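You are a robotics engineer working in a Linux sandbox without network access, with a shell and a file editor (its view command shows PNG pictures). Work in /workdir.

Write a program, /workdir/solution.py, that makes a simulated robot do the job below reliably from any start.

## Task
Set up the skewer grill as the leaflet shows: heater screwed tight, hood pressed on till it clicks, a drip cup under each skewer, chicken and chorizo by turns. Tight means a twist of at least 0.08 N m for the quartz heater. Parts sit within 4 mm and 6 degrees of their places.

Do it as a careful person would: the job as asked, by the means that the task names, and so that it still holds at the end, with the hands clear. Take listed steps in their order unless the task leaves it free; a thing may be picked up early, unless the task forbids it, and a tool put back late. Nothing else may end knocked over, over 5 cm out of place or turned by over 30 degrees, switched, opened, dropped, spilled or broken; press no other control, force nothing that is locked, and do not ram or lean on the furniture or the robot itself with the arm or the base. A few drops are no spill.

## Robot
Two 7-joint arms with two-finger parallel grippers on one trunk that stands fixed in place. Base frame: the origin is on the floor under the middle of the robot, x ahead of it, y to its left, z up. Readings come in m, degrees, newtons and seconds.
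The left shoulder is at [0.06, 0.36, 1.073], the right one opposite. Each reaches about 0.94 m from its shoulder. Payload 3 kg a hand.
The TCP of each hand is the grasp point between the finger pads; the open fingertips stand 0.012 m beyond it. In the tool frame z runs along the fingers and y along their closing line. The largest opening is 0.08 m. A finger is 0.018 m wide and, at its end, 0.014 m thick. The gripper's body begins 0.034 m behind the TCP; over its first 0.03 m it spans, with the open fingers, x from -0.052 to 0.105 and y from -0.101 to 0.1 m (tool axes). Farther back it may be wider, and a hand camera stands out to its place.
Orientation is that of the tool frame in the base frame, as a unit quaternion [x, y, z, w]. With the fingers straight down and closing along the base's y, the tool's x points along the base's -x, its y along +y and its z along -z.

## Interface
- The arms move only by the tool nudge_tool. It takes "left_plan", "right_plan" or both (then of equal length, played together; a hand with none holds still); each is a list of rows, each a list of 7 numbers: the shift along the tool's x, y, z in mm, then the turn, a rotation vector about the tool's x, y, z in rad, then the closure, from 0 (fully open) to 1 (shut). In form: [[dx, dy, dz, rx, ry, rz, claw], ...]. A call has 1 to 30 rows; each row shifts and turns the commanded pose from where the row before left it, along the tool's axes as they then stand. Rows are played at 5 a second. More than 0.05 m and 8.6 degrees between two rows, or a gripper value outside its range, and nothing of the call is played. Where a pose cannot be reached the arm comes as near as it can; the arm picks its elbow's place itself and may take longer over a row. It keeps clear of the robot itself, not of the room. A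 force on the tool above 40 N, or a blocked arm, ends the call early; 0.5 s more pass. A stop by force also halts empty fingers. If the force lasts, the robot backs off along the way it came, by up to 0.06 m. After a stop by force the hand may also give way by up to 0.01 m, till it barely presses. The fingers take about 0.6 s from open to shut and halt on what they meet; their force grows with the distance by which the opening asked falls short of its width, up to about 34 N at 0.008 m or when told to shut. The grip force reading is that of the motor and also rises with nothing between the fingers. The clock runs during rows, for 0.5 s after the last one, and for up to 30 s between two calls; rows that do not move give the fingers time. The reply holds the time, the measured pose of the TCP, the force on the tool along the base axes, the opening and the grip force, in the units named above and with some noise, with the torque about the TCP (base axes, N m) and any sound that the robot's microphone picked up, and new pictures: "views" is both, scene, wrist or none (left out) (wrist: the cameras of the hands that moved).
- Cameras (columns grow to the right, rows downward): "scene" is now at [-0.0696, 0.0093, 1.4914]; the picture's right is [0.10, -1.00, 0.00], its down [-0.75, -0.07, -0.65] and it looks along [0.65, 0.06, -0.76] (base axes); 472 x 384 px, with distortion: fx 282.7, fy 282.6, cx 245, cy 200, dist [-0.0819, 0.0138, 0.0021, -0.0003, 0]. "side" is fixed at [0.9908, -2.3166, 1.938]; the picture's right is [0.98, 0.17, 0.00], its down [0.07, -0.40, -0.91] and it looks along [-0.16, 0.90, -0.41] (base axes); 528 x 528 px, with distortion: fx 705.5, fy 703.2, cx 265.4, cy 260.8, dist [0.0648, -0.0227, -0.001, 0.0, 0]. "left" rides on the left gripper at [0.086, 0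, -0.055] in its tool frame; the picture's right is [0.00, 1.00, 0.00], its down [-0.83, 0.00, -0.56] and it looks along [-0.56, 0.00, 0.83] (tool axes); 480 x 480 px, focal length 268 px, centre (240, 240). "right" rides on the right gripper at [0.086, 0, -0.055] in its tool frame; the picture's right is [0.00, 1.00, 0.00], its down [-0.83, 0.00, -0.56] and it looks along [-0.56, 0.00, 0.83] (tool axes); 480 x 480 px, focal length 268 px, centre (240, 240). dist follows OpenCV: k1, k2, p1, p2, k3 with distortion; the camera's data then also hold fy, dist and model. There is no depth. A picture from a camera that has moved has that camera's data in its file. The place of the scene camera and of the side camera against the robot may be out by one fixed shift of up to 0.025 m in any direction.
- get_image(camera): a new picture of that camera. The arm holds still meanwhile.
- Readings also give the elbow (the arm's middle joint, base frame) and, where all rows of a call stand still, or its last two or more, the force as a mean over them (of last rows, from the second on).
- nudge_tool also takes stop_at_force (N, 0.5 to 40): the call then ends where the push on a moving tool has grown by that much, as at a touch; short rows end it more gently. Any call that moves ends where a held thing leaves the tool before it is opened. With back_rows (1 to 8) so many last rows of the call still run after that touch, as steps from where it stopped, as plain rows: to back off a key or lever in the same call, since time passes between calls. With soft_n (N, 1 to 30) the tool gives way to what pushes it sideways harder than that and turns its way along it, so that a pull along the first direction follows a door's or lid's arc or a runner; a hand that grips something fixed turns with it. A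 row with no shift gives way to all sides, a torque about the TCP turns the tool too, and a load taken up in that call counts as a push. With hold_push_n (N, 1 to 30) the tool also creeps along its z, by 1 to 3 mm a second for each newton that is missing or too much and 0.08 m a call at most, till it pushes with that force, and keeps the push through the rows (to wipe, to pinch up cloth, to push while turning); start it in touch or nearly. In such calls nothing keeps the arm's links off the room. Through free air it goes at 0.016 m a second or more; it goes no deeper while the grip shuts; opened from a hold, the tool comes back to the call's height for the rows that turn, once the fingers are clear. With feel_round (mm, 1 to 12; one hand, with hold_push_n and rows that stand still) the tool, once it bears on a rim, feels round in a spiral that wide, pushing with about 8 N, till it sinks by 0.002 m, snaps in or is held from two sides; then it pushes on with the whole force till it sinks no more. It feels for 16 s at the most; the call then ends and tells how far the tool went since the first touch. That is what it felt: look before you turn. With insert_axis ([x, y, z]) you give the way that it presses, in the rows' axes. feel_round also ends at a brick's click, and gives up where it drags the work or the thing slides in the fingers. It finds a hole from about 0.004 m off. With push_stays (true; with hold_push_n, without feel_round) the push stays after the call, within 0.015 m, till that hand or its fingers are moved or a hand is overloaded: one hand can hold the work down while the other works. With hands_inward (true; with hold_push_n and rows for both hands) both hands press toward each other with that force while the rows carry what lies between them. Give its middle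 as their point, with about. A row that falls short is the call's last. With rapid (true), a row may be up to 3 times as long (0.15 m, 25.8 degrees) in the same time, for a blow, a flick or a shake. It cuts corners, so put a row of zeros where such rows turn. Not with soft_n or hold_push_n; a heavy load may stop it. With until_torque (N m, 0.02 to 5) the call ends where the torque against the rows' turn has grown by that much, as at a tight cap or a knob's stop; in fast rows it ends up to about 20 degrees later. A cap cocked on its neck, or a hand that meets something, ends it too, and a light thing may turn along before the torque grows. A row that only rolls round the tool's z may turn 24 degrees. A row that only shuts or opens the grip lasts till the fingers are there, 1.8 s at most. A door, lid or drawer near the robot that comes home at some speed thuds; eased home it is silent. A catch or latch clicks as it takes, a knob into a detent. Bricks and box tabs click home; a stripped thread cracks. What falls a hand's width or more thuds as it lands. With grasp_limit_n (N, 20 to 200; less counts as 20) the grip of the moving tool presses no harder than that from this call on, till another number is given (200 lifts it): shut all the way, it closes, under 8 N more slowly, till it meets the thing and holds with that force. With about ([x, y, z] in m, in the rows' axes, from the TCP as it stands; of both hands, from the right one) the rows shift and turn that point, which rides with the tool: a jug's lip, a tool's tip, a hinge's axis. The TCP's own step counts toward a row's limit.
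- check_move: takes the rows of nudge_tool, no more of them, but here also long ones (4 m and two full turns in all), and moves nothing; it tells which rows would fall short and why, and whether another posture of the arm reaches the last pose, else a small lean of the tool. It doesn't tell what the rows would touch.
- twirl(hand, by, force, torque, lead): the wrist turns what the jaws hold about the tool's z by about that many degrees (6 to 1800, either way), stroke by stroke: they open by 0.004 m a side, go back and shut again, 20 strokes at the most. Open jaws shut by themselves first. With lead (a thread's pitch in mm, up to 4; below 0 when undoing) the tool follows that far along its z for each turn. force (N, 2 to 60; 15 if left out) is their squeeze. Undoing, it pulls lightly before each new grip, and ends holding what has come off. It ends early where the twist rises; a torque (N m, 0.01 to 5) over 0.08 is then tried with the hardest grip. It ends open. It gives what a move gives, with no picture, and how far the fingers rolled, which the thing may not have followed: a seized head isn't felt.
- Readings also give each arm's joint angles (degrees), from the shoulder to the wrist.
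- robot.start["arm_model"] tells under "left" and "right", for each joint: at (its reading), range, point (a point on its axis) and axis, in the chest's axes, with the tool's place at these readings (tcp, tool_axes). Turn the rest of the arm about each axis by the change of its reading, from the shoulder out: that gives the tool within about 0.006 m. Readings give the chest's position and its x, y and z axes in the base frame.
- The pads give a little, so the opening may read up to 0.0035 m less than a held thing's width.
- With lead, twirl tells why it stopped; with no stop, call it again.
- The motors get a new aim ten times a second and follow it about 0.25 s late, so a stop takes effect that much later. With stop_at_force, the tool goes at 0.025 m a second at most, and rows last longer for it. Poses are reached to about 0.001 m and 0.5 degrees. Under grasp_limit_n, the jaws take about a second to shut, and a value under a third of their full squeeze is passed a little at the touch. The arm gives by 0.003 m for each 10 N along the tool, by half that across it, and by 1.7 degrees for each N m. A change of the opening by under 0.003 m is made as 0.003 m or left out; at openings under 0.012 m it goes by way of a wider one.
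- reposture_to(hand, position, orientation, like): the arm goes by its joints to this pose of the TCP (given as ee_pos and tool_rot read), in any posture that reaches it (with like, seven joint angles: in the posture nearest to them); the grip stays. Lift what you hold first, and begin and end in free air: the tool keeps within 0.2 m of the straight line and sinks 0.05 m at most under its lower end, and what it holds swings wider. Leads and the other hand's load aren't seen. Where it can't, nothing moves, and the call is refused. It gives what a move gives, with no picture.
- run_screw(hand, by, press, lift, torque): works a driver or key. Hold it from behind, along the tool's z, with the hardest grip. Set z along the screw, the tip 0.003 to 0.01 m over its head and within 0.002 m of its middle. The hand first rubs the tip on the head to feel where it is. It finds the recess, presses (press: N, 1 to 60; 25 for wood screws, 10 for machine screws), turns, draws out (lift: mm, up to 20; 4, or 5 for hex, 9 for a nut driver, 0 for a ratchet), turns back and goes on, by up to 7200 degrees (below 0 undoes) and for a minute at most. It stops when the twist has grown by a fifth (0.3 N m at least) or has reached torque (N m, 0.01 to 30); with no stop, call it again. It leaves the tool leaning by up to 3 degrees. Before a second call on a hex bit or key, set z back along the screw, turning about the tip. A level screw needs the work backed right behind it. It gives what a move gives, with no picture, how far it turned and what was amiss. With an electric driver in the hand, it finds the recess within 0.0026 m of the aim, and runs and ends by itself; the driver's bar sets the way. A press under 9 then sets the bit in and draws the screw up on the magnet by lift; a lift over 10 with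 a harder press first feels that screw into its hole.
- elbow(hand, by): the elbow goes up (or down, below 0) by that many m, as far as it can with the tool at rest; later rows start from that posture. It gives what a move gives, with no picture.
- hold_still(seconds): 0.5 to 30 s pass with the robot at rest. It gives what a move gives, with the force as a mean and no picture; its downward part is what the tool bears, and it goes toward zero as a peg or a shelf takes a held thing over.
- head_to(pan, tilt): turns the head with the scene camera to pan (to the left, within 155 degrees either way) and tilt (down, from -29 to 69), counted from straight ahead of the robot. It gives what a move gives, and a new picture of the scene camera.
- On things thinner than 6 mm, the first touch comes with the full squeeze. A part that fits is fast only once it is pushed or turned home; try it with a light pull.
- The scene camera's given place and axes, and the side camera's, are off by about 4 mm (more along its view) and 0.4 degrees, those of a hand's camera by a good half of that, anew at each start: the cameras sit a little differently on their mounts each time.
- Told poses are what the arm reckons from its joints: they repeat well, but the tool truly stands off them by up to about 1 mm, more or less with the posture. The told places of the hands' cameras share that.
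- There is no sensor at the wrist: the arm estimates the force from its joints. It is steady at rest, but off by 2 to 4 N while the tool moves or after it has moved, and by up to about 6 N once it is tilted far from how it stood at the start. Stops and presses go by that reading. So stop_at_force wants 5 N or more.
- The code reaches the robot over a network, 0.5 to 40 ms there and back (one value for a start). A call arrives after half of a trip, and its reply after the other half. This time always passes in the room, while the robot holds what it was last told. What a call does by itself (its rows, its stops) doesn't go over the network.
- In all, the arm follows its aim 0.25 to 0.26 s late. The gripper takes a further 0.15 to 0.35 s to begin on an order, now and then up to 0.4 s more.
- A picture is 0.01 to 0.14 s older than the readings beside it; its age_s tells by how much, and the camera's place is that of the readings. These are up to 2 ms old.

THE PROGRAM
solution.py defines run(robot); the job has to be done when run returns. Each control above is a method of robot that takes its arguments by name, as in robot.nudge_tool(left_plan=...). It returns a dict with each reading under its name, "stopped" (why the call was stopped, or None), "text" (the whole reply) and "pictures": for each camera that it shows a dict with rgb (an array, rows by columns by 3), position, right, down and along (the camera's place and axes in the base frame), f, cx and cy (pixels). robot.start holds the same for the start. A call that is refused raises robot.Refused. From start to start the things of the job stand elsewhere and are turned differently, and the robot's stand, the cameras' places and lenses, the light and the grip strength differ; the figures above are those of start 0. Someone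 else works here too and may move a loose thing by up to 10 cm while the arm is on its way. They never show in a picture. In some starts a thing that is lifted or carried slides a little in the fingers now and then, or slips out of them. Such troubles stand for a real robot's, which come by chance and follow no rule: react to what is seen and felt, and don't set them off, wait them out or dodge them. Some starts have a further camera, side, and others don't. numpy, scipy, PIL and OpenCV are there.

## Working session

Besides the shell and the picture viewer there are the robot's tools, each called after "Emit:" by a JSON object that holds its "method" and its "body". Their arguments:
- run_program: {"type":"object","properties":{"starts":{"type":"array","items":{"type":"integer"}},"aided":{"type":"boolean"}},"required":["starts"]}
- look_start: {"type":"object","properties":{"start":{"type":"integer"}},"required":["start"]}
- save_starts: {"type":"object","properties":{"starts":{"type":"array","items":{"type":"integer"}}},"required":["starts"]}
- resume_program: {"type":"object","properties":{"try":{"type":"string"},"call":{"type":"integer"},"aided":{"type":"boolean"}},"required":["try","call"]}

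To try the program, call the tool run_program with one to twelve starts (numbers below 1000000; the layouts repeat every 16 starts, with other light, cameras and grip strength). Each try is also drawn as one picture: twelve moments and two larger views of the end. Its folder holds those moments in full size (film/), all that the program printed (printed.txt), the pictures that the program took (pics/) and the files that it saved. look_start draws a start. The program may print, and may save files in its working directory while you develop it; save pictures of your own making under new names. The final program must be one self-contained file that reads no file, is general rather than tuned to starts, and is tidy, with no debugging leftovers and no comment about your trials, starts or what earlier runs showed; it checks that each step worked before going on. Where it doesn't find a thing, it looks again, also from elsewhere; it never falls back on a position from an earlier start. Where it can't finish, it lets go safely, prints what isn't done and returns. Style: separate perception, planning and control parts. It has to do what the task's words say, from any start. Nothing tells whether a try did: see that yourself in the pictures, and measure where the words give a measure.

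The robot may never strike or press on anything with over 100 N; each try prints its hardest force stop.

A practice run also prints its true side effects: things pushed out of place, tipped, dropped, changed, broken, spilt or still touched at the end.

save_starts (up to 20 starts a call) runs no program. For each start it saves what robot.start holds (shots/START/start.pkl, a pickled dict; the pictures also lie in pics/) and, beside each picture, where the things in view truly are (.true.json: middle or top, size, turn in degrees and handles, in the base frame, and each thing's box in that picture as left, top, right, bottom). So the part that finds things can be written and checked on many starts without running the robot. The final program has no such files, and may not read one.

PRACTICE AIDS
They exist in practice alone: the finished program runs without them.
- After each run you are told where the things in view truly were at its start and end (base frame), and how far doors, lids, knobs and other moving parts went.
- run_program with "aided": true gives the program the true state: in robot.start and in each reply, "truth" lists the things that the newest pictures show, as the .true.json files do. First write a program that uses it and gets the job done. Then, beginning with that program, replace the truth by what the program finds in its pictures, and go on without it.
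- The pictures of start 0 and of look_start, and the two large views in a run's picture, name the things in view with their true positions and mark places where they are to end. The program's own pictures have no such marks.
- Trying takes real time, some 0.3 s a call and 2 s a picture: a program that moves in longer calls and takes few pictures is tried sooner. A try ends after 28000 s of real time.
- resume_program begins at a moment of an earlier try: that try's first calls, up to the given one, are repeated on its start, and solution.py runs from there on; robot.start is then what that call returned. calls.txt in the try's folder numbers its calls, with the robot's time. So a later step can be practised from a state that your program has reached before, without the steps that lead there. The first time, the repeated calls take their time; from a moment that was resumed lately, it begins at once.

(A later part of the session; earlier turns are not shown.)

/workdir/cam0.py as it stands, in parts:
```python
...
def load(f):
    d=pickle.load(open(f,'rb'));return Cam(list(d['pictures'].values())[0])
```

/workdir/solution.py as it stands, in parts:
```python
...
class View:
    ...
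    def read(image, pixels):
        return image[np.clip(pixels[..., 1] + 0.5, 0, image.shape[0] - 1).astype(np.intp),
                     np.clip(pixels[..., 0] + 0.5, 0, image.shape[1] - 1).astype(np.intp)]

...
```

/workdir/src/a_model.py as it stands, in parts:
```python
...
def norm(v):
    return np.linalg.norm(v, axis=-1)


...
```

View /workdir/runs/022_start55/film.png

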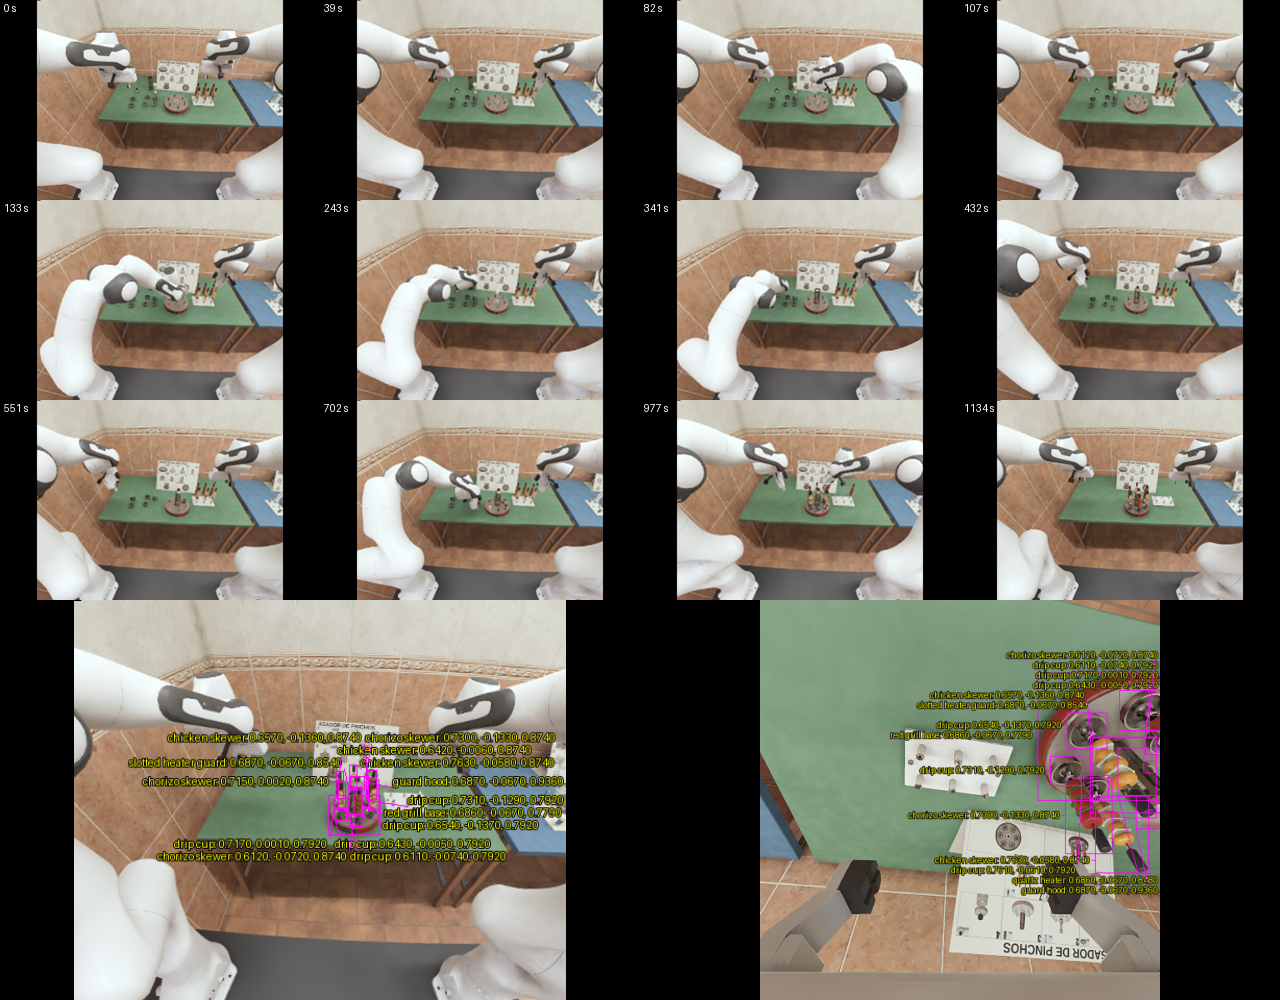

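```bash
cd /workdir && for s in 52 53 54 55 56 57 58 59 60 61; do echo -n "$s: "; grep -c twirl runs/022_start$s/calls.txt; done; grep -n twirl runs/022_start55/calls.txt; head -5 runs/022_start55/calls.txt
```

```text
52: 1
53: 1
54: 1
55: 1
56: 1
57: 1
58: 1
59: 1
60: 1
61: 1
81:81 228.8 s twirl
1 1.2 s nudge_tool
2 2.7 s reposture_to
3 3.4 s nudge_tool
4 4.6 s reposture_to
5 7.9 s nudge_tool
```

```bash
cd /workdir && cat > chk.py <<'E'
import numpy as np
# base(x,y,yaw), guard, heater, hood, cups, chicken, chorizo  (mm)
D={
52:((701,-31,-93),[(702,-31),(701,-31),(702,-31)],[(697,-107),(764,-72),(638,12),(768,4),(706,44),(632,-65)],[(769,0),(636,9),(699,-105)],[(703,46),(767,-71),(630,-66)]),
53:((704,-52,-76),[(704,-53),(704,-52),(704,-53)],[(777,-73),(650,-106),(723,-125),(759,1),(685,22),(631,-32)],[(760,-1),(633,-32),(721,-129)],[(686,24),(776,-75),(649,-106)]),
54:((679,-41,-85),[(680,-41),(679,-41),(680,-41)],[(686,-116),(747,-73),(611,-9),(741,3),(672,34),(618,-85)],[(744,2),(610,-9),(683,-116)],[(675,36),(750,-72),(616,-86)]),
55:((686,-67,-115),[(687,-67),(686,-67),(687,-67)],[(731,-129),(761,-61),(643,-5),(654,-137),(717,1),(611,-74)],[(763,-58),(642,-6),(657,-136)],[(715,2),(730,-133),(612,-72)]),
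56:((737,-72,-79),[(738,-71),(737,-72),(738,-71)],[(809,-98),(750,-146),(665,-46),(723,3),(794,-22),(678,-122)],[(793,-25),(662,-45),(751,-147)],[(725,1),(805,-97),(677,-121)]),
57:((691,-59,-74),[(691,-58),(691,-59),(691,-58)],[(764,-76),(639,-113),(616,-41),(711,-131),(743,-5),(669,14)],[(740,-3),(615,-42),(709,-132)],[(669,11),(767,-77),(638,-114)]),
58:((717,-48,-88),[(718,-47),(717,-48),(718,-47)],[(784,-84),(719,-124),(650,-13),(653,-89),(780,-7),(715,28)],[(781,-8),(650,-12),(717,-124)],[(711,27),(784,-83),(655,-87)]),
59:((678,-68,-80),[(678,-68)]*3,[(737,-19),(749,-94),(691,-144),(665,7),(607,-43),(620,-117)],[(736,-19),(605,-44),(689,-144)],[(666,9),(747,-92),(616,-118)]),
60:((710,-66,-80),[(711,-66),(710,-66),(711,-66)],[(782,-91),(723,-141),(639,-40),(769,-18),(651,-115),(698,10)],[(766,-19),(637,-41),(725,-142)],[(696,8),(782,-91),(654,-112)]),
61:((685,-77,-81),[(686,-77),(685,-77),(686,-77)],[(697,-151),(755,-104),(614,-51),(744,-27),(673,-3),(626,-124)],[(745,-28),(616,-47),(696,-154)],[(673,-2),(760,-103),(624,-125)])}
for s,(b,mid,cups,ch,co) in D.items():
    sp=np.array([[b[0]+76*np.cos(np.radians(b[2]+60*i)),b[1]+76*np.sin(np.radians(b[2]+60*i))] for i in range(6)])
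    f=lambda P:[(int(np.argmin(d)),round(float(d.min()),1)) for d in (np.linalg.norm(sp-p,axis=1) for p in P)]
    print(s,'tower',round(max(np.hypot(p[0]-b[0],p[1]-b[1]) for p in mid),1),'cups',sorted(i for i,_ in f(cups))==list(range(6)),max(d for _,d in f(cups)),'chicken',f(ch),'chorizo',f(co))
E
python chk.py; ls runs/020_start40 | tail -5; python - <<'E'
import pickle,glob
f=sorted(glob.glob('/workdir/runs/020_start40/p*.pkl'))
if f:
    d=pickle.load(open(f[-1],'rb'))
    for x in d['truth']:print({k:v for k,v in x.items() if k not in('box',)})
E
```

```text
52 tower 1.0 cups True 1.8 chicken [(2, 3.5), (4, 1.9), (0, 2.7)] chorizo [(3, 2.3), (1, 2.7), (5, 3.3)]
53 tower 1.0 cups True 1.4 chicken [(2, 2.2), (4, 2.3), (0, 3.5)] chorizo [(3, 2.3), (1, 2.3), (5, 1.3)]
54 tower 1.0 cups True 1.3 chicken [(2, 2.8), (4, 0.2), (0, 2.7)] chorizo [(3, 2.9), (1, 2.4), (5, 1.6)]
55 tower 1.0 cups True 1.4 chicken [(2, 2.7), (4, 1.3), (0, 3.1)] chorizo [(3, 3.1), (1, 3.8), (5, 2.4)]
56 tower 1.4 cups True 1.6 chicken [(2, 3.2), (4, 3.9), (0, 0.6)] chorizo [(3, 3.0), (1, 3.9), (5, 2.8)]
57 tower 1.0 cups True 1.6 chicken [(2, 4.0), (4, 2.6), (0, 2.9)] chorizo [(3, 3.2), (1, 2.3), (5, 0.4)]
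58 tower 1.4 cups True 1.6 chicken [(2, 0.5), (4, 0.3), (0, 2.7)] chorizo [(3, 3.5), (1, 0.7), (5, 2.8)]
59 tower 0.0 cups True 1.2 chicken [(2, 0.3), (4, 2.5), (0, 2.5)] chorizo [(3, 2.5), (1, 3.1), (5, 4.0)]
60 tower 1.0 cups True 1.7 chicken [(2, 2.9), (4, 1.9), (0, 2.1)] chorizo [(3, 1.2), (1, 1.2), (5, 3.6)]
61 tower 1.0 cups True 2.2 chicken [(2, 1.5), (4, 3.4), (0, 2.1)] chorizo [(3, 0.1), (1, 4.2), (5, 1.9)]
p152_watch_grill.pkl
p153_watch_grill.pkl
p154_watch_grill.pkl
printed.txt
solution.py
{'name': 'red grill base', 'centre': [0.737, -0.072, 0.779], 'size': [0.228, 0.228, 0.078], 'yaw': -79.0, 'tilt': 0, 'foot_top_z': [0.74, 0.818], 'n': 154}
{'name': 'slotted heater guard', 'centre': [0.737, -0.072, 0.854], 'size': [0.056, 0.056, 0.14], 'yaw': -111.0, 'tilt': 0, 'foot_top_z': [0.784, 0.924], 'n': 154}
{'name': 'drip cup', 'centre': [0.808, -0.097, 0.792], 'size': [0.053, 0.05, 0.016], 'yaw': 1.0, 'tilt': 0, 'foot_top_z': [0.784, 0.8], 'n': 154}
{'name': 'chicken skewer', 'centre': [0.791, -0.023, 0.874], 'size': [0.028, 0.027, 0.172], 'yaw': 165.0, 'tilt': 3, 'foot_top_z': [0.787, 0.961], 'n': 154}
{'name': 'drip cup', 'centre': [0.75, -0.146, 0.792], 'size': [0.053, 0.05, 0.016], 'yaw': -44.0, 'tilt': 0, 'foot_top_z': [0.784, 0.8], 'n': 154}
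{'name': 'chorizo skewer', 'centre': [0.722, 0.003, 0.874], 'size': [0.028, 0.027, 0.172], 'yaw': -53.0, 'tilt': 0, 'foot_top_z': [0.788, 0.96], 'n': 154}
{'name': 'drip cup', 'centre': [0.666, -0.047, 0.792], 'size': [0.053, 0.05, 0.016], 'yaw': -51.0, 'tilt': 0, 'foot_top_z': [0.784, 0.8], 'n': 154}
{'name': 'chicken skewer', 'centre': [0.665, -0.046, 0.874], 'size': [0.028, 0.027, 0.172], 'yaw': 62.0, 'tilt': 0, 'foot_top_z': [0.788, 0.96], 'n': 154}
{'name': 'drip cup', 'centre': [0.724, 0.003, 0.792], 'size': [0.053, 0.05, 0.016], 'yaw': -110.0, 'tilt': 0, 'foot_top_z': [0.784, 0.8], 'n': 154}
{'name': 'chorizo skewer', 'centre': [0.808, -0.097, 0.874], 'size': [0.028, 0.027, 0.172], 'yaw': -140.0, 'tilt': 0, 'foot_top_z': [0.788, 0.96], 'n': 154}
{'name': 'drip cup', 'centre': [0.795, -0.022, 0.792], 'size': [0.053, 0.05, 0.016], 'yaw': -168.0, 'tilt': 0, 'foot_top_z': [0.784, 0.8], 'n': 154}
{'name': 'chicken skewer', 'centre': [0.748, -0.146, 0.874], 'size': [0.028, 0.027, 0.172], 'yaw': -7.0, 'tilt': 2, 'foot_top_z': [0.787, 0.961], 'n': 154}
{'name': 'drip cup', 'centre': [0.68, -0.121, 0.792], 'size': [0.053, 0.05, 0.016], 'yaw': -80.0, 'tilt': 0, 'foot_top_z': [0.784, 0.8], 'n': 154}
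{'name': 'chorizo skewer', 'centre': [0.682, -0.122, 0.874], 'size': [0.028, 0.027, 0.172], 'yaw': -78.0, 'tilt': 2, 'foot_top_z': [0.787, 0.961], 'n': 154}
{'name': 'quartz heater', 'centre': [0.737, -0.072, 0.848], 'size': [0.028, 0.028, 0.128], 'yaw': 84.0, 'tilt': 0, 'foot_top_z': [0.784, 0.912], 'n': 154}
{'name': 'guard hood', 'centre': [0.737, -0.072, 0.936], 'size': [0.054, 0.054, 0.04], 'yaw': -113.0, 'tilt': 0, 'foot_top_z': [0.916, 0.956], 'n': 154}
```

```bash
cd /workdir && python - <<'E'
import pickle,glob,numpy as np,collections
R=collections.defaultdict(list);rows=[]
for run in sorted(glob.glob('runs/0*')):
    f=sorted(glob.glob(run+'/p*.pkl'))
    if len(f)<20:continue
    T={}
    for g in f[-2:]:
        try:d=pickle.load(open(g,'rb'))
        except Exception:continue
        for x in d.get('truth',[]):T[(x['name'],*np.round(x['centre'],2))]=x
    b=[x for x in T.values() if x['name']=='red grill base']
    if not b:continue
    b=b[0];c=np.array(b['centre'][:2])*1e3
    sp=np.array([c+76*np.array([np.cos(a),np.sin(a)]) for a in np.radians(b['yaw']+60*np.arange(6))])
    for x in T.values():
        if 'skewer' in x['name'] and abs(x['centre'][2]-0.874)<0.0015:
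            v=np.array(x['centre'][:2])*1e3-sp;d=np.linalg.norm(v,axis=1);i=d.argmin()
            if d[i]<15:R[x['tilt']].append(d[i])
for t in sorted(R):
    a=np.array(R[t]);print('tilt',t,'n',len(a),'mean %.2f sd %.2f max %.1f'%(a.mean(),a.std(),a.max()))
r=np.random.default_rng(0);n=100000
for true in (0,2.5,3,3.3,3.6,4):
    a=r.uniform(0,6.28,n);v=true*np.c_[np.cos(a),np.sin(a)]+r.uniform(-.5,.5,(n,2))+r.uniform(-.5,.5,(n,2))+np.c_[np.zeros(n),r.uniform(-.66,.66,n)]
    d=np.linalg.norm(v,axis=1);print('rounding alone, true',true,'mean %.2f sd %.2f p97 %.2f'%(d.mean(),d.std(),np.percentile(d,97)))
E
```

```text
tilt 0 n 79 mean 0.76 sd 0.37 max 1.5
tilt 1 n 59 mean 1.66 sd 0.61 max 3.0
tilt 2 n 152 mean 2.75 sd 0.63 max 4.4
tilt 3 n 81 mean 3.34 sd 0.54 max 4.4
rounding alone, true 0 mean 0.62 sd 0.31 p97 1.25
rounding alone, true 2.5 mean 2.55 sd 0.49 p97 3.45
rounding alone, true 3 mean 3.04 sd 0.48 p97 3.94
rounding alone, true 3.3 mean 3.33 sd 0.49 p97 4.24
rounding alone, true 3.6 mean 3.63 sd 0.49 p97 4.54
rounding alone, true 4 mean 4.03 sd 0.49 p97 4.93
```

```bash
cd /workdir && cp solution.py old/solution_run022.py && cat > ends.py <<'E'
import sys,glob
from PIL import Image,ImageDraw
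fs=sorted(glob.glob(f'runs/{sys.argv[1]}*/film.png'))
W,H=450,330;im=Image.new('RGB',(4*W,((len(fs)+3)//4)*H))
for i,f in enumerate(fs):
    c=Image.open(f).convert('RGB').crop((1045,430,1225,562)).resize((W,H),Image.LANCZOS)
    ImageDraw.Draw(c).text((5,5),f.split('/')[1],fill=(255,0,0));im.paste(c,(i%4*W,i//4*H))
im.save(f'v/ends_{sys.argv[1]}.png')
E
python ends.py 022
```

```text
(no output)
```

View /workdir/v/ends_022.png

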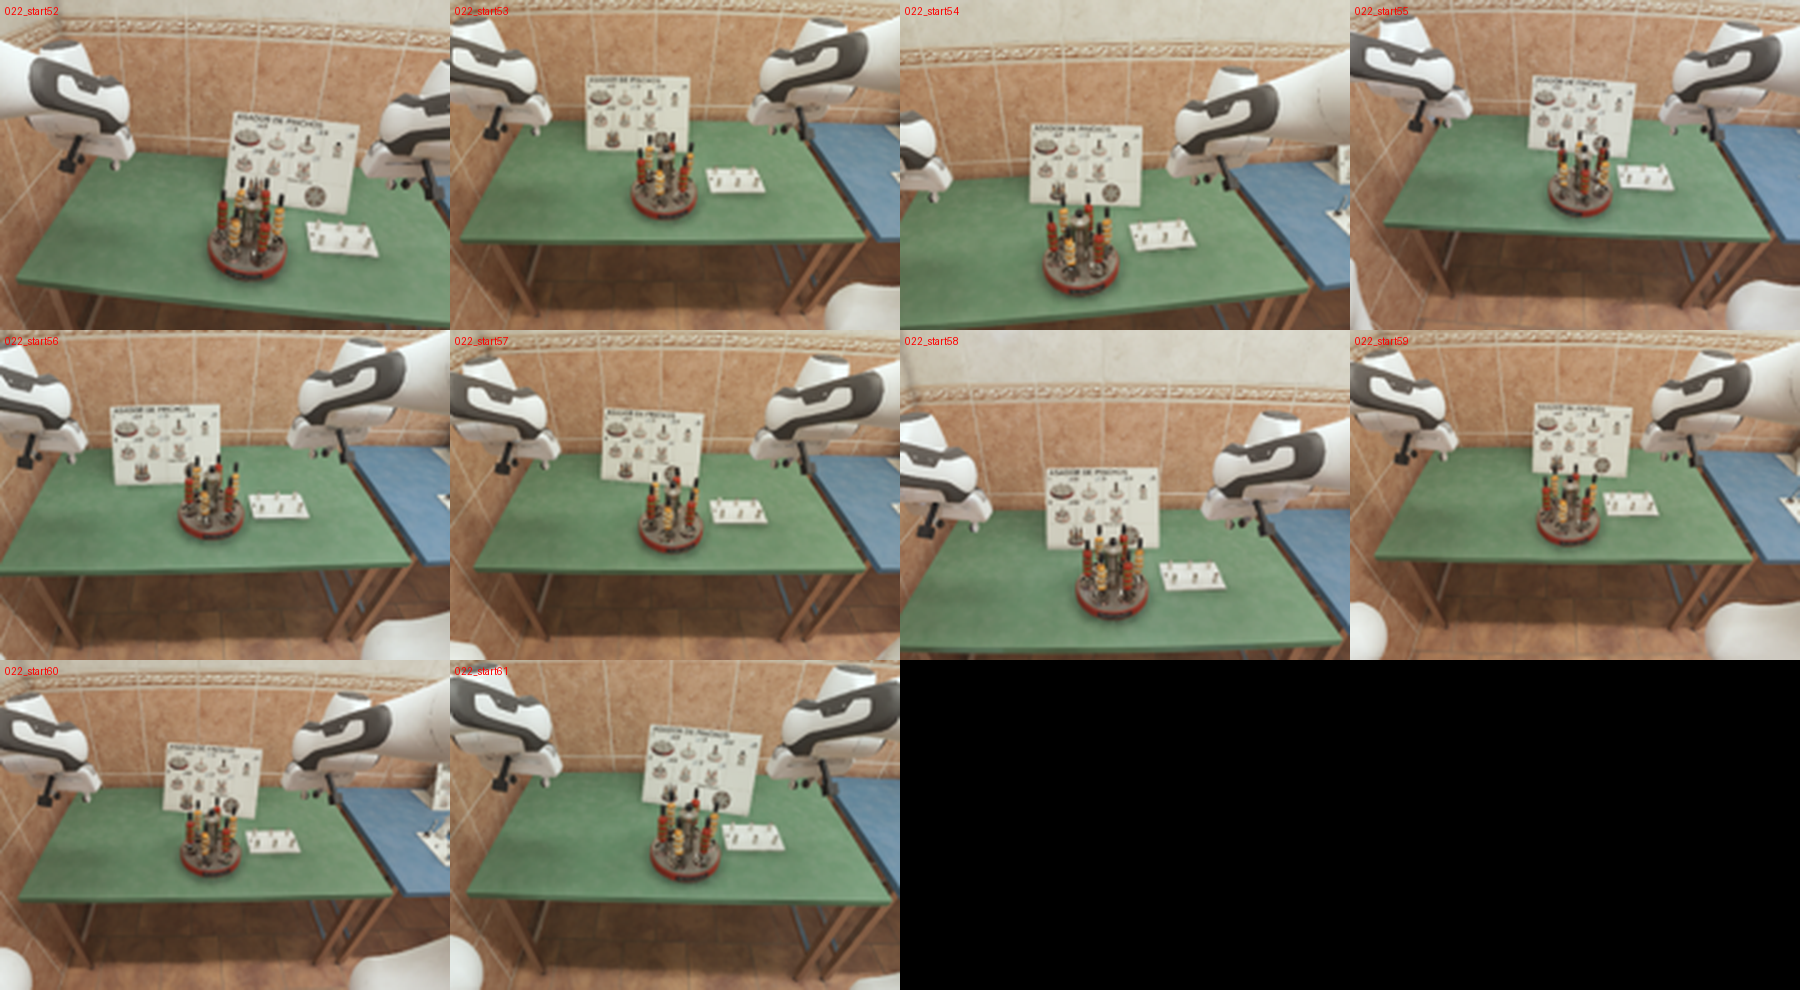

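Emit:
{"method": "run_program", "body": {"starts": [62,63,64,65,66,67,104729,250007,500011,777778], "aided": false}}

```text
start 62: the program ran to its end; ended at 977 s after 490 calls; force stops 0; side effects: none; picture: runs/023_start62/film.png
truly, at the start (base frame, m): red grill base middle [0.697, -0.065, 0.779], turned -74.0 degrees; slotted heater guard middle [0.887, 0.212, 0.81], turned -89.0 degrees; drip cup middle [0.692, 0.124, 0.748], turned -90.0 degrees; chicken skewer middle [0.755, -0.251, 0.84], turned 148.0 degrees; drip cup middle [0.651, 0.227, 0.748], turned -83.0 degrees; chorizo skewer middle [0.824, -0.251, 0.84], turned -59.0 degrees; drip cup middle [0.666, 0.335, 0.748], turned -74.0 degrees; chicken skewer middle [0.754, -0.322, 0.84], turned 27.0 degrees; drip cup middle [0.779, 0.126, 0.748], turned -75.0 degrees; chorizo skewer middle [0.826, -0.319, 0.84], turned -163.0 degrees; drip cup middle [0.746, 0.232, 0.748], turned -81.0 degrees; chicken skewer middle [0.755, -0.39, 0.84], turned -23.0 degrees; drip cup middle [0.845, 0.343, 0.748], turned -73.0 degrees; chorizo skewer middle [0.823, -0.389, 0.84], turned -103.0 degrees; quartz heater middle [0.858, 0.119, 0.804], turned -61.0 degrees; guard hood middle [0.924, 0.331, 0.76], turned -80.0 degrees
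truly, at the end (base frame, m): red grill base middle [0.697, -0.065, 0.779], turned -74.0 degrees; slotted heater guard middle [0.698, -0.066, 0.854], turned -100.0 degrees; drip cup middle [0.75, -0.01, 0.792], turned -121.0 degrees; chicken skewer middle [0.747, -0.012, 0.874], turned 165.0 degrees; drip cup middle [0.771, -0.084, 0.792], turned -5.0 degrees; chorizo skewer middle [0.675, 0.008, 0.874], turned -54.0 degrees; drip cup middle [0.624, -0.048, 0.792], turned -39.0 degrees; chicken skewer middle [0.626, -0.048, 0.874], turned 42.0 degrees; drip cup middle [0.676, 0.008, 0.792], turned -82.0 degrees; chorizo skewer middle [0.771, -0.083, 0.874], turned -138.0 degrees; drip cup middle [0.718, -0.138, 0.792], turned -9.0 degrees; chicken skewer middle [0.717, -0.138, 0.874], turned 0.0 degrees; drip cup middle [0.644, -0.121, 0.792], turned -42.0 degrees; chorizo skewer middle [0.644, -0.121, 0.874], turned -72.0 degrees; quartz heater middle [0.697, -0.065, 0.848], turned 78.0 degrees; guard hood middle [0.698, -0.066, 0.936], turned -133.0 degrees
Setback in putting on the chicken on spindle 5: the chicken left the fingers
The grill is set up.

start 63: the program ran to its end; ended at 887 s after 457 calls; force stops 0; side effects: none; picture: runs/023_start63/film.png
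truly, at the start (base frame, m): red grill base middle [0.731, -0.068, 0.779], turned -72.0 degrees; slotted heater guard middle [0.945, 0.22, 0.81], turned -66.0 degrees; drip cup middle [0.705, 0.137, 0.748], turned -102.0 degrees; chicken skewer middle [0.755, -0.251, 0.84], turned 148.0 degrees; drip cup middle [0.602, 0.13, 0.748], turned -90.0 degrees; chorizo skewer middle [0.824, -0.251, 0.84], turned -59.0 degrees; drip cup middle [0.646, 0.223, 0.748], turned -106.0 degrees; chicken skewer middle [0.754, -0.322, 0.84], turned 27.0 degrees; drip cup middle [0.799, 0.122, 0.748], turned -82.0 degrees; chorizo skewer middle [0.826, -0.319, 0.84], turned -163.0 degrees; drip cup middle [0.809, 0.236, 0.748], turned -94.0 degrees; chicken skewer middle [0.755, -0.39, 0.84], turned -23.0 degrees; drip cup middle [0.685, 0.335, 0.748], turned -69.0 degrees; chorizo skewer middle [0.823, -0.389, 0.84], turned -103.0 degrees; quartz heater middle [0.87, 0.17, 0.804], turned -73.0 degrees; guard hood middle [0.884, 0.328, 0.76], turned -62.0 degrees
truly, at the end (base frame, m): red grill base middle [0.731, -0.068, 0.779], turned -72.0 degrees; slotted heater guard middle [0.732, -0.068, 0.854], turned -78.0 degrees; drip cup middle [0.755, -0.139, 0.792], turned -95.0 degrees; chicken skewer middle [0.785, -0.011, 0.874], turned 171.0 degrees; drip cup middle [0.806, -0.083, 0.792], turned 1.0 degrees; chorizo skewer middle [0.711, 0.005, 0.874], turned -47.0 degrees; drip cup middle [0.68, -0.123, 0.792], turned -105.0 degrees; chicken skewer middle [0.657, -0.051, 0.874], turned 62.0 degrees; drip cup middle [0.783, -0.011, 0.792], turned -106.0 degrees; chorizo skewer middle [0.805, -0.084, 0.874], turned -129.0 degrees; drip cup middle [0.709, 0.005, 0.792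], turned -148.0 degrees; chicken skewer middle [0.754, -0.14, 0.874], turned 7.0 degrees; drip cup middle [0.658, -0.052, 0.792], turned -118.0 degrees; chorizo skewer middle [0.683, -0.123, 0.874], turned -73.0 degrees; quartz heater middle [0.731, -0.068, 0.848], turned 90.0 degrees; guard hood middle [0.732, -0.068, 0.936], turned -92.0 degrees
The grill is set up.

start 64: the program ran to its end; ended at 845 s after 417 calls; force stops 0; side effects: none; picture: runs/023_start64/film.png
truly, at the start (base frame, m): red grill base middle [0.712, -0.048, 0.779], turned -83.0 degrees; slotted heater guard middle [0.951, 0.162, 0.81], turned -89.0 degrees; drip cup middle [0.655, 0.143, 0.748], turned -70.0 degrees; chicken skewer middle [0.755, -0.251, 0.84], turned 148.0 degrees; drip cup middle [0.7, 0.23, 0.748], turned -76.0 degrees; chorizo skewer middle [0.824, -0.251, 0.84], turned -59.0 degrees; drip cup middle [0.586, 0.228, 0.748], turned -112.0 degrees; chicken skewer middle [0.754, -0.322, 0.84], turned 27.0 degrees; drip cup middle [0.798, 0.141, 0.748], turned -105.0 degrees; chorizo skewer middle [0.826, -0.319, 0.84], turned -163.0 degrees; drip cup middle [0.82, 0.231, 0.748], turned -89.0 degrees; chicken skewer middle [0.755, -0.39, 0.84], turned -23.0 degrees; drip cup middle [0.685, 0.309, 0.748], turned -84.0 degrees; chorizo skewer middle [0.823, -0.389, 0.84], turned -103.0 degrees; quartz heater middle [0.914, 0.103, 0.804], turned -94.0 degrees; guard hood middle [0.882, 0.36, 0.76], turned -51.0 degrees
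truly, at the end (base frame, m): red grill base middle [0.712, -0.047, 0.779], turned -83.0 degrees; slotted heater guard middle [0.712, -0.048, 0.854], turned -131.0 degrees; drip cup middle [0.721, -0.122, 0.792], turned 37.0 degrees; chicken skewer middle [0.775, 0.0, 0.874], turned 171.0 degrees; drip cup middle [0.651, -0.093, 0.792], turned -5.0 degrees; chorizo skewer middle [0.703, 0.027, 0.874], turned -53.0 degrees; drip cup middle [0.782, -0.077, 0.792], turned -53.0 degrees; chicken skewer middle [0.64, -0.016, 0.874], turned 69.0 degrees; drip cup middle [0.703, 0.027, 0.792], turned -116.0 degrees; chorizo skewer middle [0.782, -0.078, 0.874], turned -140.0 degrees; drip cup middle [0.772, -0.001, 0.792], turned -156.0 degrees; chicken skewer middle [0.718, -0.124, 0.874], turned -6.0 degrees; drip cup middle [0.642, -0.017, 0.792], turned -145.0 degrees; chorizo skewer middle [0.648, -0.093, 0.874], turned -78.0 degrees; quartz heater middle [0.712, -0.047, 0.848], turned 34.0 degrees; guard hood middle [0.712, -0.048, 0.936], turned -81.0 degrees
The grill is set up.

start 65: the program ran to its end; ended at 816 s after 399 calls; force stops 0; side effects: none; picture: runs/023_start65/film.png
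truly, at the start (base frame, m): red grill base middle [0.672, -0.056, 0.779], turned -100.0 degrees; slotted heater guard middle [0.893, 0.204, 0.81], turned -93.0 degrees; drip cup middle [0.654, 0.142, 0.748], turned -58.0 degrees; chicken skewer middle [0.755, -0.251, 0.84], turned 148.0 degrees; drip cup middle [0.682, 0.229, 0.748], turned -90.0 degrees; chorizo skewer middle [0.824, -0.251, 0.84], turned -59.0 degrees; drip cup middle [0.632, 0.328, 0.748], turned -93.0 degrees; chicken skewer middle [0.754, -0.322, 0.84], turned 27.0 degrees; drip cup middle [0.742, 0.128, 0.748], turned -67.0 degrees; chorizo skewer middle [0.826, -0.319, 0.84], turned -163.0 degrees; drip cup middle [0.752, 0.226, 0.748], turned -84.0 degrees; chicken skewer middle [0.755, -0.39, 0.84], turned -23.0 degrees; drip cup middle [0.817, 0.352, 0.748], turned -125.0 degrees; chorizo skewer middle [0.823, -0.389, 0.84], turned -103.0 degrees; quartz heater middle [0.907, 0.072, 0.804], turned -73.0 degrees; guard hood middle [0.911, 0.341, 0.76], turned -109.0 degrees
truly, at the end (base frame, m): red grill base middle [0.672, -0.056, 0.779], turned -100.0 degrees; slotted heater guard middle [0.672, -0.056, 0.854], turned -99.0 degrees; drip cup middle [0.73, -0.106, 0.792], turned 122.0 degrees; chicken skewer middle [0.745, -0.031, 0.874], turned -159.0 degrees; drip cup middle [0.658, -0.131, 0.792], turned -66.0 degrees; chorizo skewer middle [0.686, 0.019, 0.874], turned -11.0 degrees; drip cup middle [0.614, -0.008, 0.792], turned -80.0 degrees; chicken skewer middle [0.612, -0.006, 0.874], turned 69.0 degrees; drip cup middle [0.686, 0.018, 0.792], turned -97.0 degrees; chorizo skewer middle [0.729, -0.107, 0.874], turned -92.0 degrees; drip cup middle [0.743, -0.03,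 0.792], turned -167.0 degrees; chicken skewer middle [0.659, -0.131, 0.874], turned 0.0 degrees; drip cup middle [0.601, -0.082, 0.792], turned -113.0 degrees; chorizo skewer middle [0.6, -0.081, 0.874], turned -72.0 degrees; quartz heater middle [0.672, -0.056, 0.848], turned 133.0 degrees; guard hood middle [0.672, -0.056, 0.936], turned -146.0 degrees
The grill is set up.

start 66: the program ran to its end; ended at 877 s after 444 calls; force stops 0; side effects: none; picture: runs/023_start66/film.png
truly, at the start (base frame, m): red grill base middle [0.734, -0.049, 0.779], turned -77.0 degrees; slotted heater guard middle [0.884, 0.232, 0.81], turned -87.0 degrees; drip cup middle [0.664, 0.139, 0.748], turned -87.0 degrees; chicken skewer middle [0.755, -0.25, 0.84], turned 148.0 degrees; drip cup middle [0.624, 0.225, 0.748], turned -94.0 degrees; chorizo skewer middle [0.824, -0.251, 0.84], turned -59.0 degrees; drip cup middle [0.623, 0.326, 0.748], turned -105.0 degrees; chicken skewer middle [0.754, -0.321, 0.84], turned 27.0 degrees; drip cup middle [0.76, 0.15, 0.748], turned -93.0 degrees; chorizo skewer middle [0.826, -0.319, 0.84], turned -163.0 degrees; drip cup middle [0.797, 0.23, 0.748], turned -84.0 degrees; chicken skewer middle [0.755, -0.39, 0.84], turned -23.0 degrees; drip cup middle [0.719, 0.361, 0.748], turned -108.0 degrees; chorizo skewer middle [0.823, -0.389, 0.84], turned -103.0 degrees; quartz heater middle [0.861, 0.141, 0.804], turned -78.0 degrees; guard hood middle [0.875, 0.325, 0.76], turned -70.0 degrees
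truly, at the end (base frame, m): red grill base middle [0.734, -0.049, 0.779], turned -77.0 degrees; slotted heater guard middle [0.735, -0.048, 0.854], turned -110.0 degrees; drip cup middle [0.751, -0.123, 0.792], turned -9.0 degrees; chicken skewer middle [0.789, 0.003, 0.874], turned 170.0 degrees; drip cup middle [0.807, -0.07, 0.792], turned -45.0 degrees; chorizo skewer middle [0.714, 0.024, 0.874], turned -47.0 degrees; drip cup middle [0.662, -0.027, 0.792], turned -177.0 degrees; chicken skewer middle [0.658, -0.026, 0.874], turned 68.0 degrees; drip cup middle [0.717, 0.026, 0.792], turned -105.0 degrees; chorizo skewer middle [0.805, -0.07, 0.874], turned -134.0 degrees; drip cup middle [0.79, 0.004, 0.792], turned -132.0 degrees; chicken skewer middle [0.753, -0.124, 0.874], turned 0.0 degrees; drip cup middle [0.679, -0.1, 0.792], turned -48.0 degrees; chorizo skewer middle [0.68, -0.101, 0.874], turned -72.0 degrees; quartz heater middle [0.734, -0.049, 0.848], turned 70.0 degrees; guard hood middle [0.735, -0.048, 0.936], turned -99.0 degrees
The grill is set up.

start 67: the program ran to its end; ended at 816 s after 405 calls; force stops 0; side effects: none; picture: runs/023_start67/film.png
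truly, at the start (base frame, m): red grill base middle [0.699, -0.047, 0.779], turned -81.0 degrees; slotted heater guard middle [0.884, 0.209, 0.81], turned -82.0 degrees; drip cup middle [0.652, 0.132, 0.748], turned -105.0 degrees; chicken skewer middle [0.755, -0.251, 0.84], turned 148.0 degrees; drip cup middle [0.618, 0.234, 0.748], turned -95.0 degrees; chorizo skewer middle [0.824, -0.251, 0.84], turned -59.0 degrees; drip cup middle [0.676, 0.35, 0.748], turned -110.0 degrees; chicken skewer middle [0.754, -0.322, 0.84], turned 27.0 degrees; drip cup middle [0.796, 0.142, 0.748], turned -94.0 degrees; chorizo skewer middle [0.826, -0.319, 0.84], turned -163.0 degrees; drip cup middle [0.701, 0.267, 0.748], turned -113.0 degrees; chicken skewer middle [0.755, -0.39, 0.84], turned -23.0 degrees; drip cup middle [0.794, 0.246, 0.748], turned -63.0 degrees; chorizo skewer middle [0.823, -0.389, 0.84], turned -103.0 degrees; quartz heater middle [0.861, 0.123, 0.804], turned -95.0 degrees; guard hood middle [0.902, 0.347, 0.76], turned -82.0 degrees
truly, at the end (base frame, m): red grill base middle [0.698, -0.047, 0.779], turned -81.0 degrees; slotted heater guard middle [0.699, -0.047, 0.854], turned -89.0 degrees; drip cup middle [0.758, 0.001, 0.792], turned -160.0 degrees; chicken skewer middle [0.755, 0.0, 0.874], turned 171.0 degrees; drip cup middle [0.77, -0.074, 0.792], turned -35.0 degrees; chorizo skewer middle [0.684, 0.028, 0.874], turned -53.0 degrees; drip cup middle [0.628, -0.019, 0.792], turned -79.0 degrees; chicken skewer middle [0.626, -0.022, 0.874], turned 68.0 degrees; drip cup middle [0.639, -0.095, 0.792], turned -11.0 degrees; chorizo skewer middle [0.766, -0.074, 0.874], turned -140.0 degrees; drip cup middle [0.711, -0.122, 0.792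], turned 157.0 degrees; chicken skewer middle [0.707, -0.123, 0.874], turned -6.0 degrees; drip cup middle [0.687, 0.027, 0.792], turned -134.0 degrees; chorizo skewer middle [0.638, -0.093, 0.874], turned -79.0 degrees; quartz heater middle [0.698, -0.047, 0.848], turned 45.0 degrees; guard hood middle [0.699, -0.047, 0.936], turned -112.0 degrees
The grill is set up.

start 104729: the program ran to its end; ended at 820 s after 399 calls; force stops 0; side effects: none; picture: runs/023_start104729/film.png
truly, at the start (base frame, m): red grill base middle [0.691, -0.059, 0.779], turned -74.0 degrees; slotted heater guard middle [0.898, 0.212, 0.81], turned -79.0 degrees; drip cup middle [0.643, 0.167, 0.748], turned -94.0 degrees; chicken skewer middle [0.755, -0.251, 0.84], turned 148.0 degrees; drip cup middle [0.629, 0.245, 0.748], turned -103.0 degrees; chorizo skewer middle [0.824, -0.251, 0.84], turned -59.0 degrees; drip cup middle [0.694, 0.341, 0.748], turned -62.0 degrees; chicken skewer middle [0.754, -0.322, 0.84], turned 27.0 degrees; drip cup middle [0.803, 0.129, 0.748], turned -95.0 degrees; chorizo skewer middle [0.826, -0.319, 0.84], turned -163.0 degrees; drip cup middle [0.766, 0.215, 0.748], turned -86.0 degrees; chicken skewer middle [0.755, -0.39, 0.84], turned -23.0 degrees; drip cup middle [0.785, 0.315, 0.748], turned -90.0 degrees; chorizo skewer middle [0.823, -0.389, 0.84], turned -103.0 degrees; quartz heater middle [0.879, 0.058, 0.804], turned -83.0 degrees; guard hood middle [0.873, 0.358, 0.76], turned -73.0 degrees
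truly, at the end (base frame, m): red grill base middle [0.691, -0.059, 0.779], turned -74.0 degrees; slotted heater guard middle [0.691, -0.059, 0.854], turned -116.0 degrees; drip cup middle [0.764, -0.077, 0.792], turned -22.0 degrees; chicken skewer middle [0.743, -0.004, 0.874], turned 171.0 degrees; drip cup middle [0.711, -0.132, 0.792], turned -63.0 degrees; chorizo skewer middle [0.669, 0.016, 0.874], turned -54.0 degrees; drip cup middle [0.617, -0.04, 0.792], turned -122.0 degrees; chicken skewer middle [0.617, -0.041, 0.874], turned 62.0 degrees; drip cup middle [0.67, 0.014, 0.792], turned -179.0 degrees; chorizo skewer middle [0.764, -0.077, 0.874], turned -127.0 degrees; drip cup middle [0.744, -0.003, 0.792], turned -164.0 degrees; chicken skewer middle [0.71, -0.133, 0.874], turned 0.0 degrees; drip cup middle [0.639, -0.115, 0.792], turned -78.0 degrees; chorizo skewer middle [0.637, -0.114, 0.874], turned -73.0 degrees; quartz heater middle [0.691, -0.059, 0.848], turned 80.0 degrees; guard hood middle [0.691, -0.059, 0.936], turned -108.0 degrees
The grill is set up.

start 250007: the program ran to its end; ended at 1041 s after 504 calls; force stops 0; side effects: none; picture: runs/023_start250007/film.png
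truly, at the start (base frame, m): red grill base middle [0.717, -0.061, 0.779], turned -111.0 degrees; slotted heater guard middle [0.968, 0.203, 0.81], turned -93.0 degrees; drip cup middle [0.716, 0.141, 0.748], turned -68.0 degrees; chicken skewer middle [0.755, -0.251, 0.84], turned 148.0 degrees; drip cup middle [0.706, 0.225, 0.748], turned -99.0 degrees; chorizo skewer middle [0.824, -0.251, 0.84], turned -59.0 degrees; drip cup middle [0.684, 0.348, 0.748], turned -55.0 degrees; chicken skewer middle [0.754, -0.322, 0.84], turned 27.0 degrees; drip cup middle [0.797, 0.143, 0.748], turned -90.0 degrees; chorizo skewer middle [0.826, -0.319, 0.84], turned -163.0 degrees; drip cup middle [0.813, 0.22, 0.748], turned -78.0 degrees; chicken skewer middle [0.755, -0.39, 0.84], turned -23.0 degrees; drip cup middle [0.777, 0.357, 0.748], turned -93.0 degrees; chorizo skewer middle [0.823, -0.389, 0.84], turned -103.0 degrees; quartz heater middle [0.877, 0.149, 0.804], turned -112.0 degrees; guard hood middle [0.912, 0.347, 0.76], turned -70.0 degrees
truly, at the end (base frame, m): red grill base middle [0.684, -0.068, 0.779], turned -115.0 degrees; slotted heater guard middle [0.685, -0.067, 0.854], turned -131.0 degrees; drip cup middle [0.729, -0.129, 0.792], turned 14.0 degrees; chicken skewer middle [0.759, -0.061, 0.874], turned 178.0 degrees; drip cup middle [0.76, -0.06, 0.792], turned -13.0 degrees; chorizo skewer middle [0.717, 0.004, 0.874], turned -23.0 degrees; drip cup middle [0.642, -0.007, 0.792], turned -67.0 degrees; chicken skewer middle [0.641, -0.006, 0.874], turned 63.0 degrees; drip cup middle [0.652, -0.137, 0.792], turned -29.0 degrees; chorizo skewer middle [0.727, -0.129, 0.874], turned -110.0 degrees; drip cup middle [0.716, 0.002, 0.792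], turned -178.0 degrees; chicken skewer middle [0.652, -0.137, 0.874], turned -7.0 degrees; drip cup middle [0.609, -0.075, 0.792], turned -71.0 degrees; chorizo skewer middle [0.611, -0.072, 0.874], turned -79.0 degrees; quartz heater middle [0.684, -0.068, 0.848], turned -78.0 degrees; guard hood middle [0.685, -0.067, 0.936], turned -102.0 degrees
The grill is set up.

start 500011: the program ran to its end; ended at 860 s after 441 calls; force stops 0; side effects: none; picture: runs/023_start500011/film.png
truly, at the start (base frame, m): red grill base middle [0.678, -0.068, 0.779], turned -80.0 degrees; slotted heater guard middle [0.945, 0.217, 0.81], turned -52.0 degrees; drip cup middle [0.717, 0.141, 0.748], turned -116.0 degrees; chicken skewer middle [0.755, -0.251, 0.84], turned 148.0 degrees; drip cup middle [0.63, 0.253, 0.748], turned -108.0 degrees; chorizo skewer middle [0.824, -0.251, 0.84], turned -59.0 degrees; drip cup middle [0.691, 0.346, 0.748], turned -90.0 degrees; chicken skewer middle [0.754, -0.322, 0.84], turned 27.0 degrees; drip cup middle [0.842, 0.143, 0.748], turned -95.0 degrees; chorizo skewer middle [0.826, -0.319, 0.84], turned -163.0 degrees; drip cup middle [0.744, 0.226, 0.748], turned -88.0 degrees; chicken skewer middle [0.755, -0.39, 0.84], turned -23.0 degrees; drip cup middle [0.851, 0.256, 0.748], turned -103.0 degrees; chorizo skewer middle [0.823, -0.389, 0.84], turned -103.0 degrees; quartz heater middle [0.876, 0.078, 0.804], turned -94.0 degrees; guard hood middle [0.762, 0.384, 0.76], turned -94.0 degrees
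truly, at the end (base frame, m): red grill base middle [0.678, -0.068, 0.779], turned -80.0 degrees; slotted heater guard middle [0.678, -0.067, 0.854], turned -92.0 degrees; drip cup middle [0.736, -0.019, 0.792], turned -158.0 degrees; chicken skewer middle [0.735, -0.018, 0.874], turned 165.0 degrees; drip cup middle [0.749, -0.093, 0.792], turned -24.0 degrees; chorizo skewer middle [0.662, 0.009, 0.874], turned -53.0 degrees; drip cup middle [0.69, -0.142, 0.792], turned 144.0 degrees; chicken skewer middle [0.604, -0.043, 0.874], turned 69.0 degrees; drip cup middle [0.664, 0.006, 0.792], turned -148.0 degrees; chorizo skewer middle [0.747, -0.094, 0.874], turned -134.0 degrees; drip cup middle [0.607, -0.043, 0.792], turned -124.0 degrees; chicken skewer middle [0.688, -0.144, 0.874], turned -1.0 degrees; drip cup middle [0.62, -0.117, 0.792], turned -61.0 degrees; chorizo skewer middle [0.618, -0.118, 0.874], turned -78.0 degrees; quartz heater middle [0.678, -0.068, 0.848], turned 69.0 degrees; guard hood middle [0.678, -0.067, 0.936], turned -130.0 degrees
Setback in putting on the guard: the guard left the fingers
The grill is set up.

start 777778: the program ran to its end; ended at 880 s after 445 calls; force stops 0; side effects: none; picture: runs/023_start777778/film.png
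truly, at the start (base frame, m): red grill base middle [0.734, -0.049, 0.779], turned -77.0 degrees; slotted heater guard middle [0.884, 0.232, 0.81], turned -87.0 degrees; drip cup middle [0.664, 0.138, 0.748], turned -87.0 degrees; chicken skewer middle [0.755, -0.251, 0.84], turned 148.0 degrees; drip cup middle [0.624, 0.225, 0.748], turned -94.0 degrees; chorizo skewer middle [0.824, -0.251, 0.84], turned -59.0 degrees; drip cup middle [0.623, 0.325, 0.748], turned -105.0 degrees; chicken skewer middle [0.754, -0.322, 0.84], turned 27.0 degrees; drip cup middle [0.76, 0.149, 0.748], turned -93.0 degrees; chorizo skewer middle [0.826, -0.319, 0.84], turned -163.0 degrees; drip cup middle [0.797, 0.229, 0.748], turned -84.0 degrees; chicken skewer middle [0.755, -0.39, 0.84], turned -23.0 degrees; drip cup middle [0.719, 0.361, 0.748], turned -108.0 degrees; chorizo skewer middle [0.823, -0.389, 0.84], turned -103.0 degrees; quartz heater middle [0.861, 0.141, 0.804], turned -78.0 degrees; guard hood middle [0.875, 0.324, 0.76], turned -70.0 degrees
truly, at the end (base frame, m): red grill base middle [0.734, -0.049, 0.779], turned -77.0 degrees; slotted heater guard middle [0.735, -0.049, 0.854], turned -111.0 degrees; drip cup middle [0.751, -0.124, 0.792], turned -9.0 degrees; chicken skewer middle [0.786, 0.002, 0.874], turned 171.0 degrees; drip cup middle [0.807, -0.071, 0.792], turned -45.0 degrees; chorizo skewer middle [0.718, 0.027, 0.874], turned -47.0 degrees; drip cup middle [0.661, -0.026, 0.792], turned -66.0 degrees; chicken skewer middle [0.661, -0.027, 0.874], turned 69.0 degrees; drip cup middle [0.717, 0.025, 0.792], turned -105.0 degrees; chorizo skewer middle [0.807, -0.071, 0.874], turned -133.0 degrees; drip cup middle [0.788, 0.004, 0.792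], turned -138.0 degrees; chicken skewer middle [0.754, -0.124, 0.874], turned 0.0 degrees; drip cup middle [0.678, -0.1, 0.792], turned -48.0 degrees; chorizo skewer middle [0.676, -0.101, 0.874], turned -78.0 degrees; quartz heater middle [0.734, -0.049, 0.848], turned 60.0 degrees; guard hood middle [0.735, -0.049, 0.936], turned -99.0 degrees
Setback in putting on the cup on spindle 6: the cup left the fingers
The grill is set up.
```

```bash
cd /workdir && python - <<'E'
import re
s=open('chk.py').read()
D='''D={
62:((697,-65,-74),[(698,-66),(697,-65),(698,-66)],[(750,-10),(771,-84),(624,-48),(676,8),(718,-138),(644,-121)],[(747,-12),(626,-48),(717,-138)],[(675,8),(771,-83),(644,-121)]),
63:((731,-68,-72),[(732,-68),(731,-68),(732,-68)],[(755,-139),(806,-83),(680,-123),(783,-11),(709,5),(658,-52)],[(785,-11),(657,-51),(754,-140)],[(711,5),(805,-84),(683,-123)]),
64:((712,-47,-83),[(712,-48),(712,-47),(712,-48)],[(721,-122),(651,-93),(782,-77),(703,27),(772,-1),(642,-17)],[(775,0),(640,-16),(718,-124)],[(703,27),(782,-78),(648,-93)]),
65:((672,-56,-100),[(672,-56)]*3,[(730,-106),(658,-131),(614,-8),(686,18),(743,-30),(601,-82)],[(745,-31),(612,-6),(659,-131)],[(686,19),(729,-107),(600,-81)]),
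66:((734,-49,-77),[(735,-48),(734,-49),(735,-48)],[(751,-123),(807,-70),(662,-27),(717,26),(790,4),(679,-100)],[(789,3),(658,-26),(753,-124)],[(714,24),(805,-70),(680,-101)]),
67:((698,-47,-81),[(699,-47),(698,-47),(699,-47)],[(758,1),(770,-74),(628,-19),(639,-95),(711,-122),(687,27)],[(755,0),(626,-22),(707,-123)],[(684,28),(766,-74),(638,-93)]),
104729:((691,-59,-74),[(691,-59)]*3,[(764,-77),(711,-132),(617,-40),(670,14),(744,-3),(639,-115)],[(743,-4),(617,-41),(710,-133)],[(669,16),(764,-77),(637,-114)]),
250007:((684,-68,-115),[(685,-67),(684,-68),(685,-67)],[(729,-129),(760,-60),(642,-7),(652,-137),(716,2),(609,-75)],[(759,-61),(641,-6),(652,-137)],[(717,4),(727,-129),(611,-72)]),
500011:((678,-68,-80),[(678,-67),(678,-68),(678,-67)],[(736,-19),(749,-93),(690,-142),(664,6),(607,-43),(620,-117)],[(735,-18),(604,-43),(688,-144)],[(662,9),(747,-94),(618,-118)]),
777778:((734,-49,-77),[(735,-49),(734,-49),(735,-49)],[(751,-124),(807,-71),(661,-26),(717,25),(788,4),(678,-100)],[(786,2),(661,-27),(754,-124)],[(718,27),(807,-71),(676,-101)])}
'''
exec('import numpy as np\n'+D+s[s.index('for s,(b'):])
E
python ends.py 023; cmp solution.py runs/023_start62/solution.py && cmp solution.py runs/022_start52/solution.py && echo same; cat runs/02[23]_*/printed.txt | sed 's/.*: //' | sort | uniq -c; grep -l "left the fingers" runs/02[23]_*/printed.txt | wc -l
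```

```text
62 tower 1.4 cups True 1.6 chicken [(2, 3.3), (4, 3.1), (0, 1.0)] chorizo [(3, 1.1), (1, 0.5), (5, 1.3)]
63 tower 1.0 cups True 1.7 chicken [(2, 3.2), (4, 1.2), (0, 0.6)] chorizo [(3, 3.6), (1, 0.4), (5, 3.2)]
64 tower 1.0 cups True 1.5 chicken [(2, 2.6), (4, 2.4), (0, 3.6)] chorizo [(3, 1.5), (1, 1.3), (5, 3.3)]
65 tower 0.0 cups True 1.2 chicken [(2, 1.9), (4, 2.1), (0, 0.3)] chorizo [(3, 0.8), (1, 2.5), (5, 1.2)]
66 tower 1.4 cups True 1.3 chicken [(2, 0.6), (4, 3.4), (0, 2.1)] chorizo [(3, 3.1), (1, 2.1), (5, 1.6)]
67 tower 1.0 cups True 1.4 chicken [(2, 2.2), (4, 2.5), (0, 3.0)] chorizo [(3, 2.1), (1, 3.0), (5, 2.1)]
104729 tower 0.0 cups True 1.5 chicken [(2, 0.9), (4, 0.5), (0, 2.2)] chorizo [(3, 2.2), (1, 0.8), (5, 1.3)]
250007 tower 1.4 cups True 2.0 chicken [(2, 0.8), (4, 0.6), (0, 0.2)] chorizo [(3, 3.2), (1, 1.4), (5, 3.8)]
500011 tower 1.0 cups True 1.5 chicken [(2, 1.7), (4, 2.8), (0, 3.4)] chorizo [(3, 3.5), (1, 2.4), (5, 2.1)]
777778 tower 1.0 cups True 2.0 chicken [(2, 3.7), (4, 0.4), (0, 3.1)] chorizo [(3, 2.2), (1, 0.4), (5, 2.4)]
same
     20 The grill is set up.
      4 the chicken left the fingers
      1 the chorizo left the fingers
      1 the cup is not where it was
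      3 the cup left the fingers
      1 the guard left the fingers
      2 the hood left the fingers
6
```

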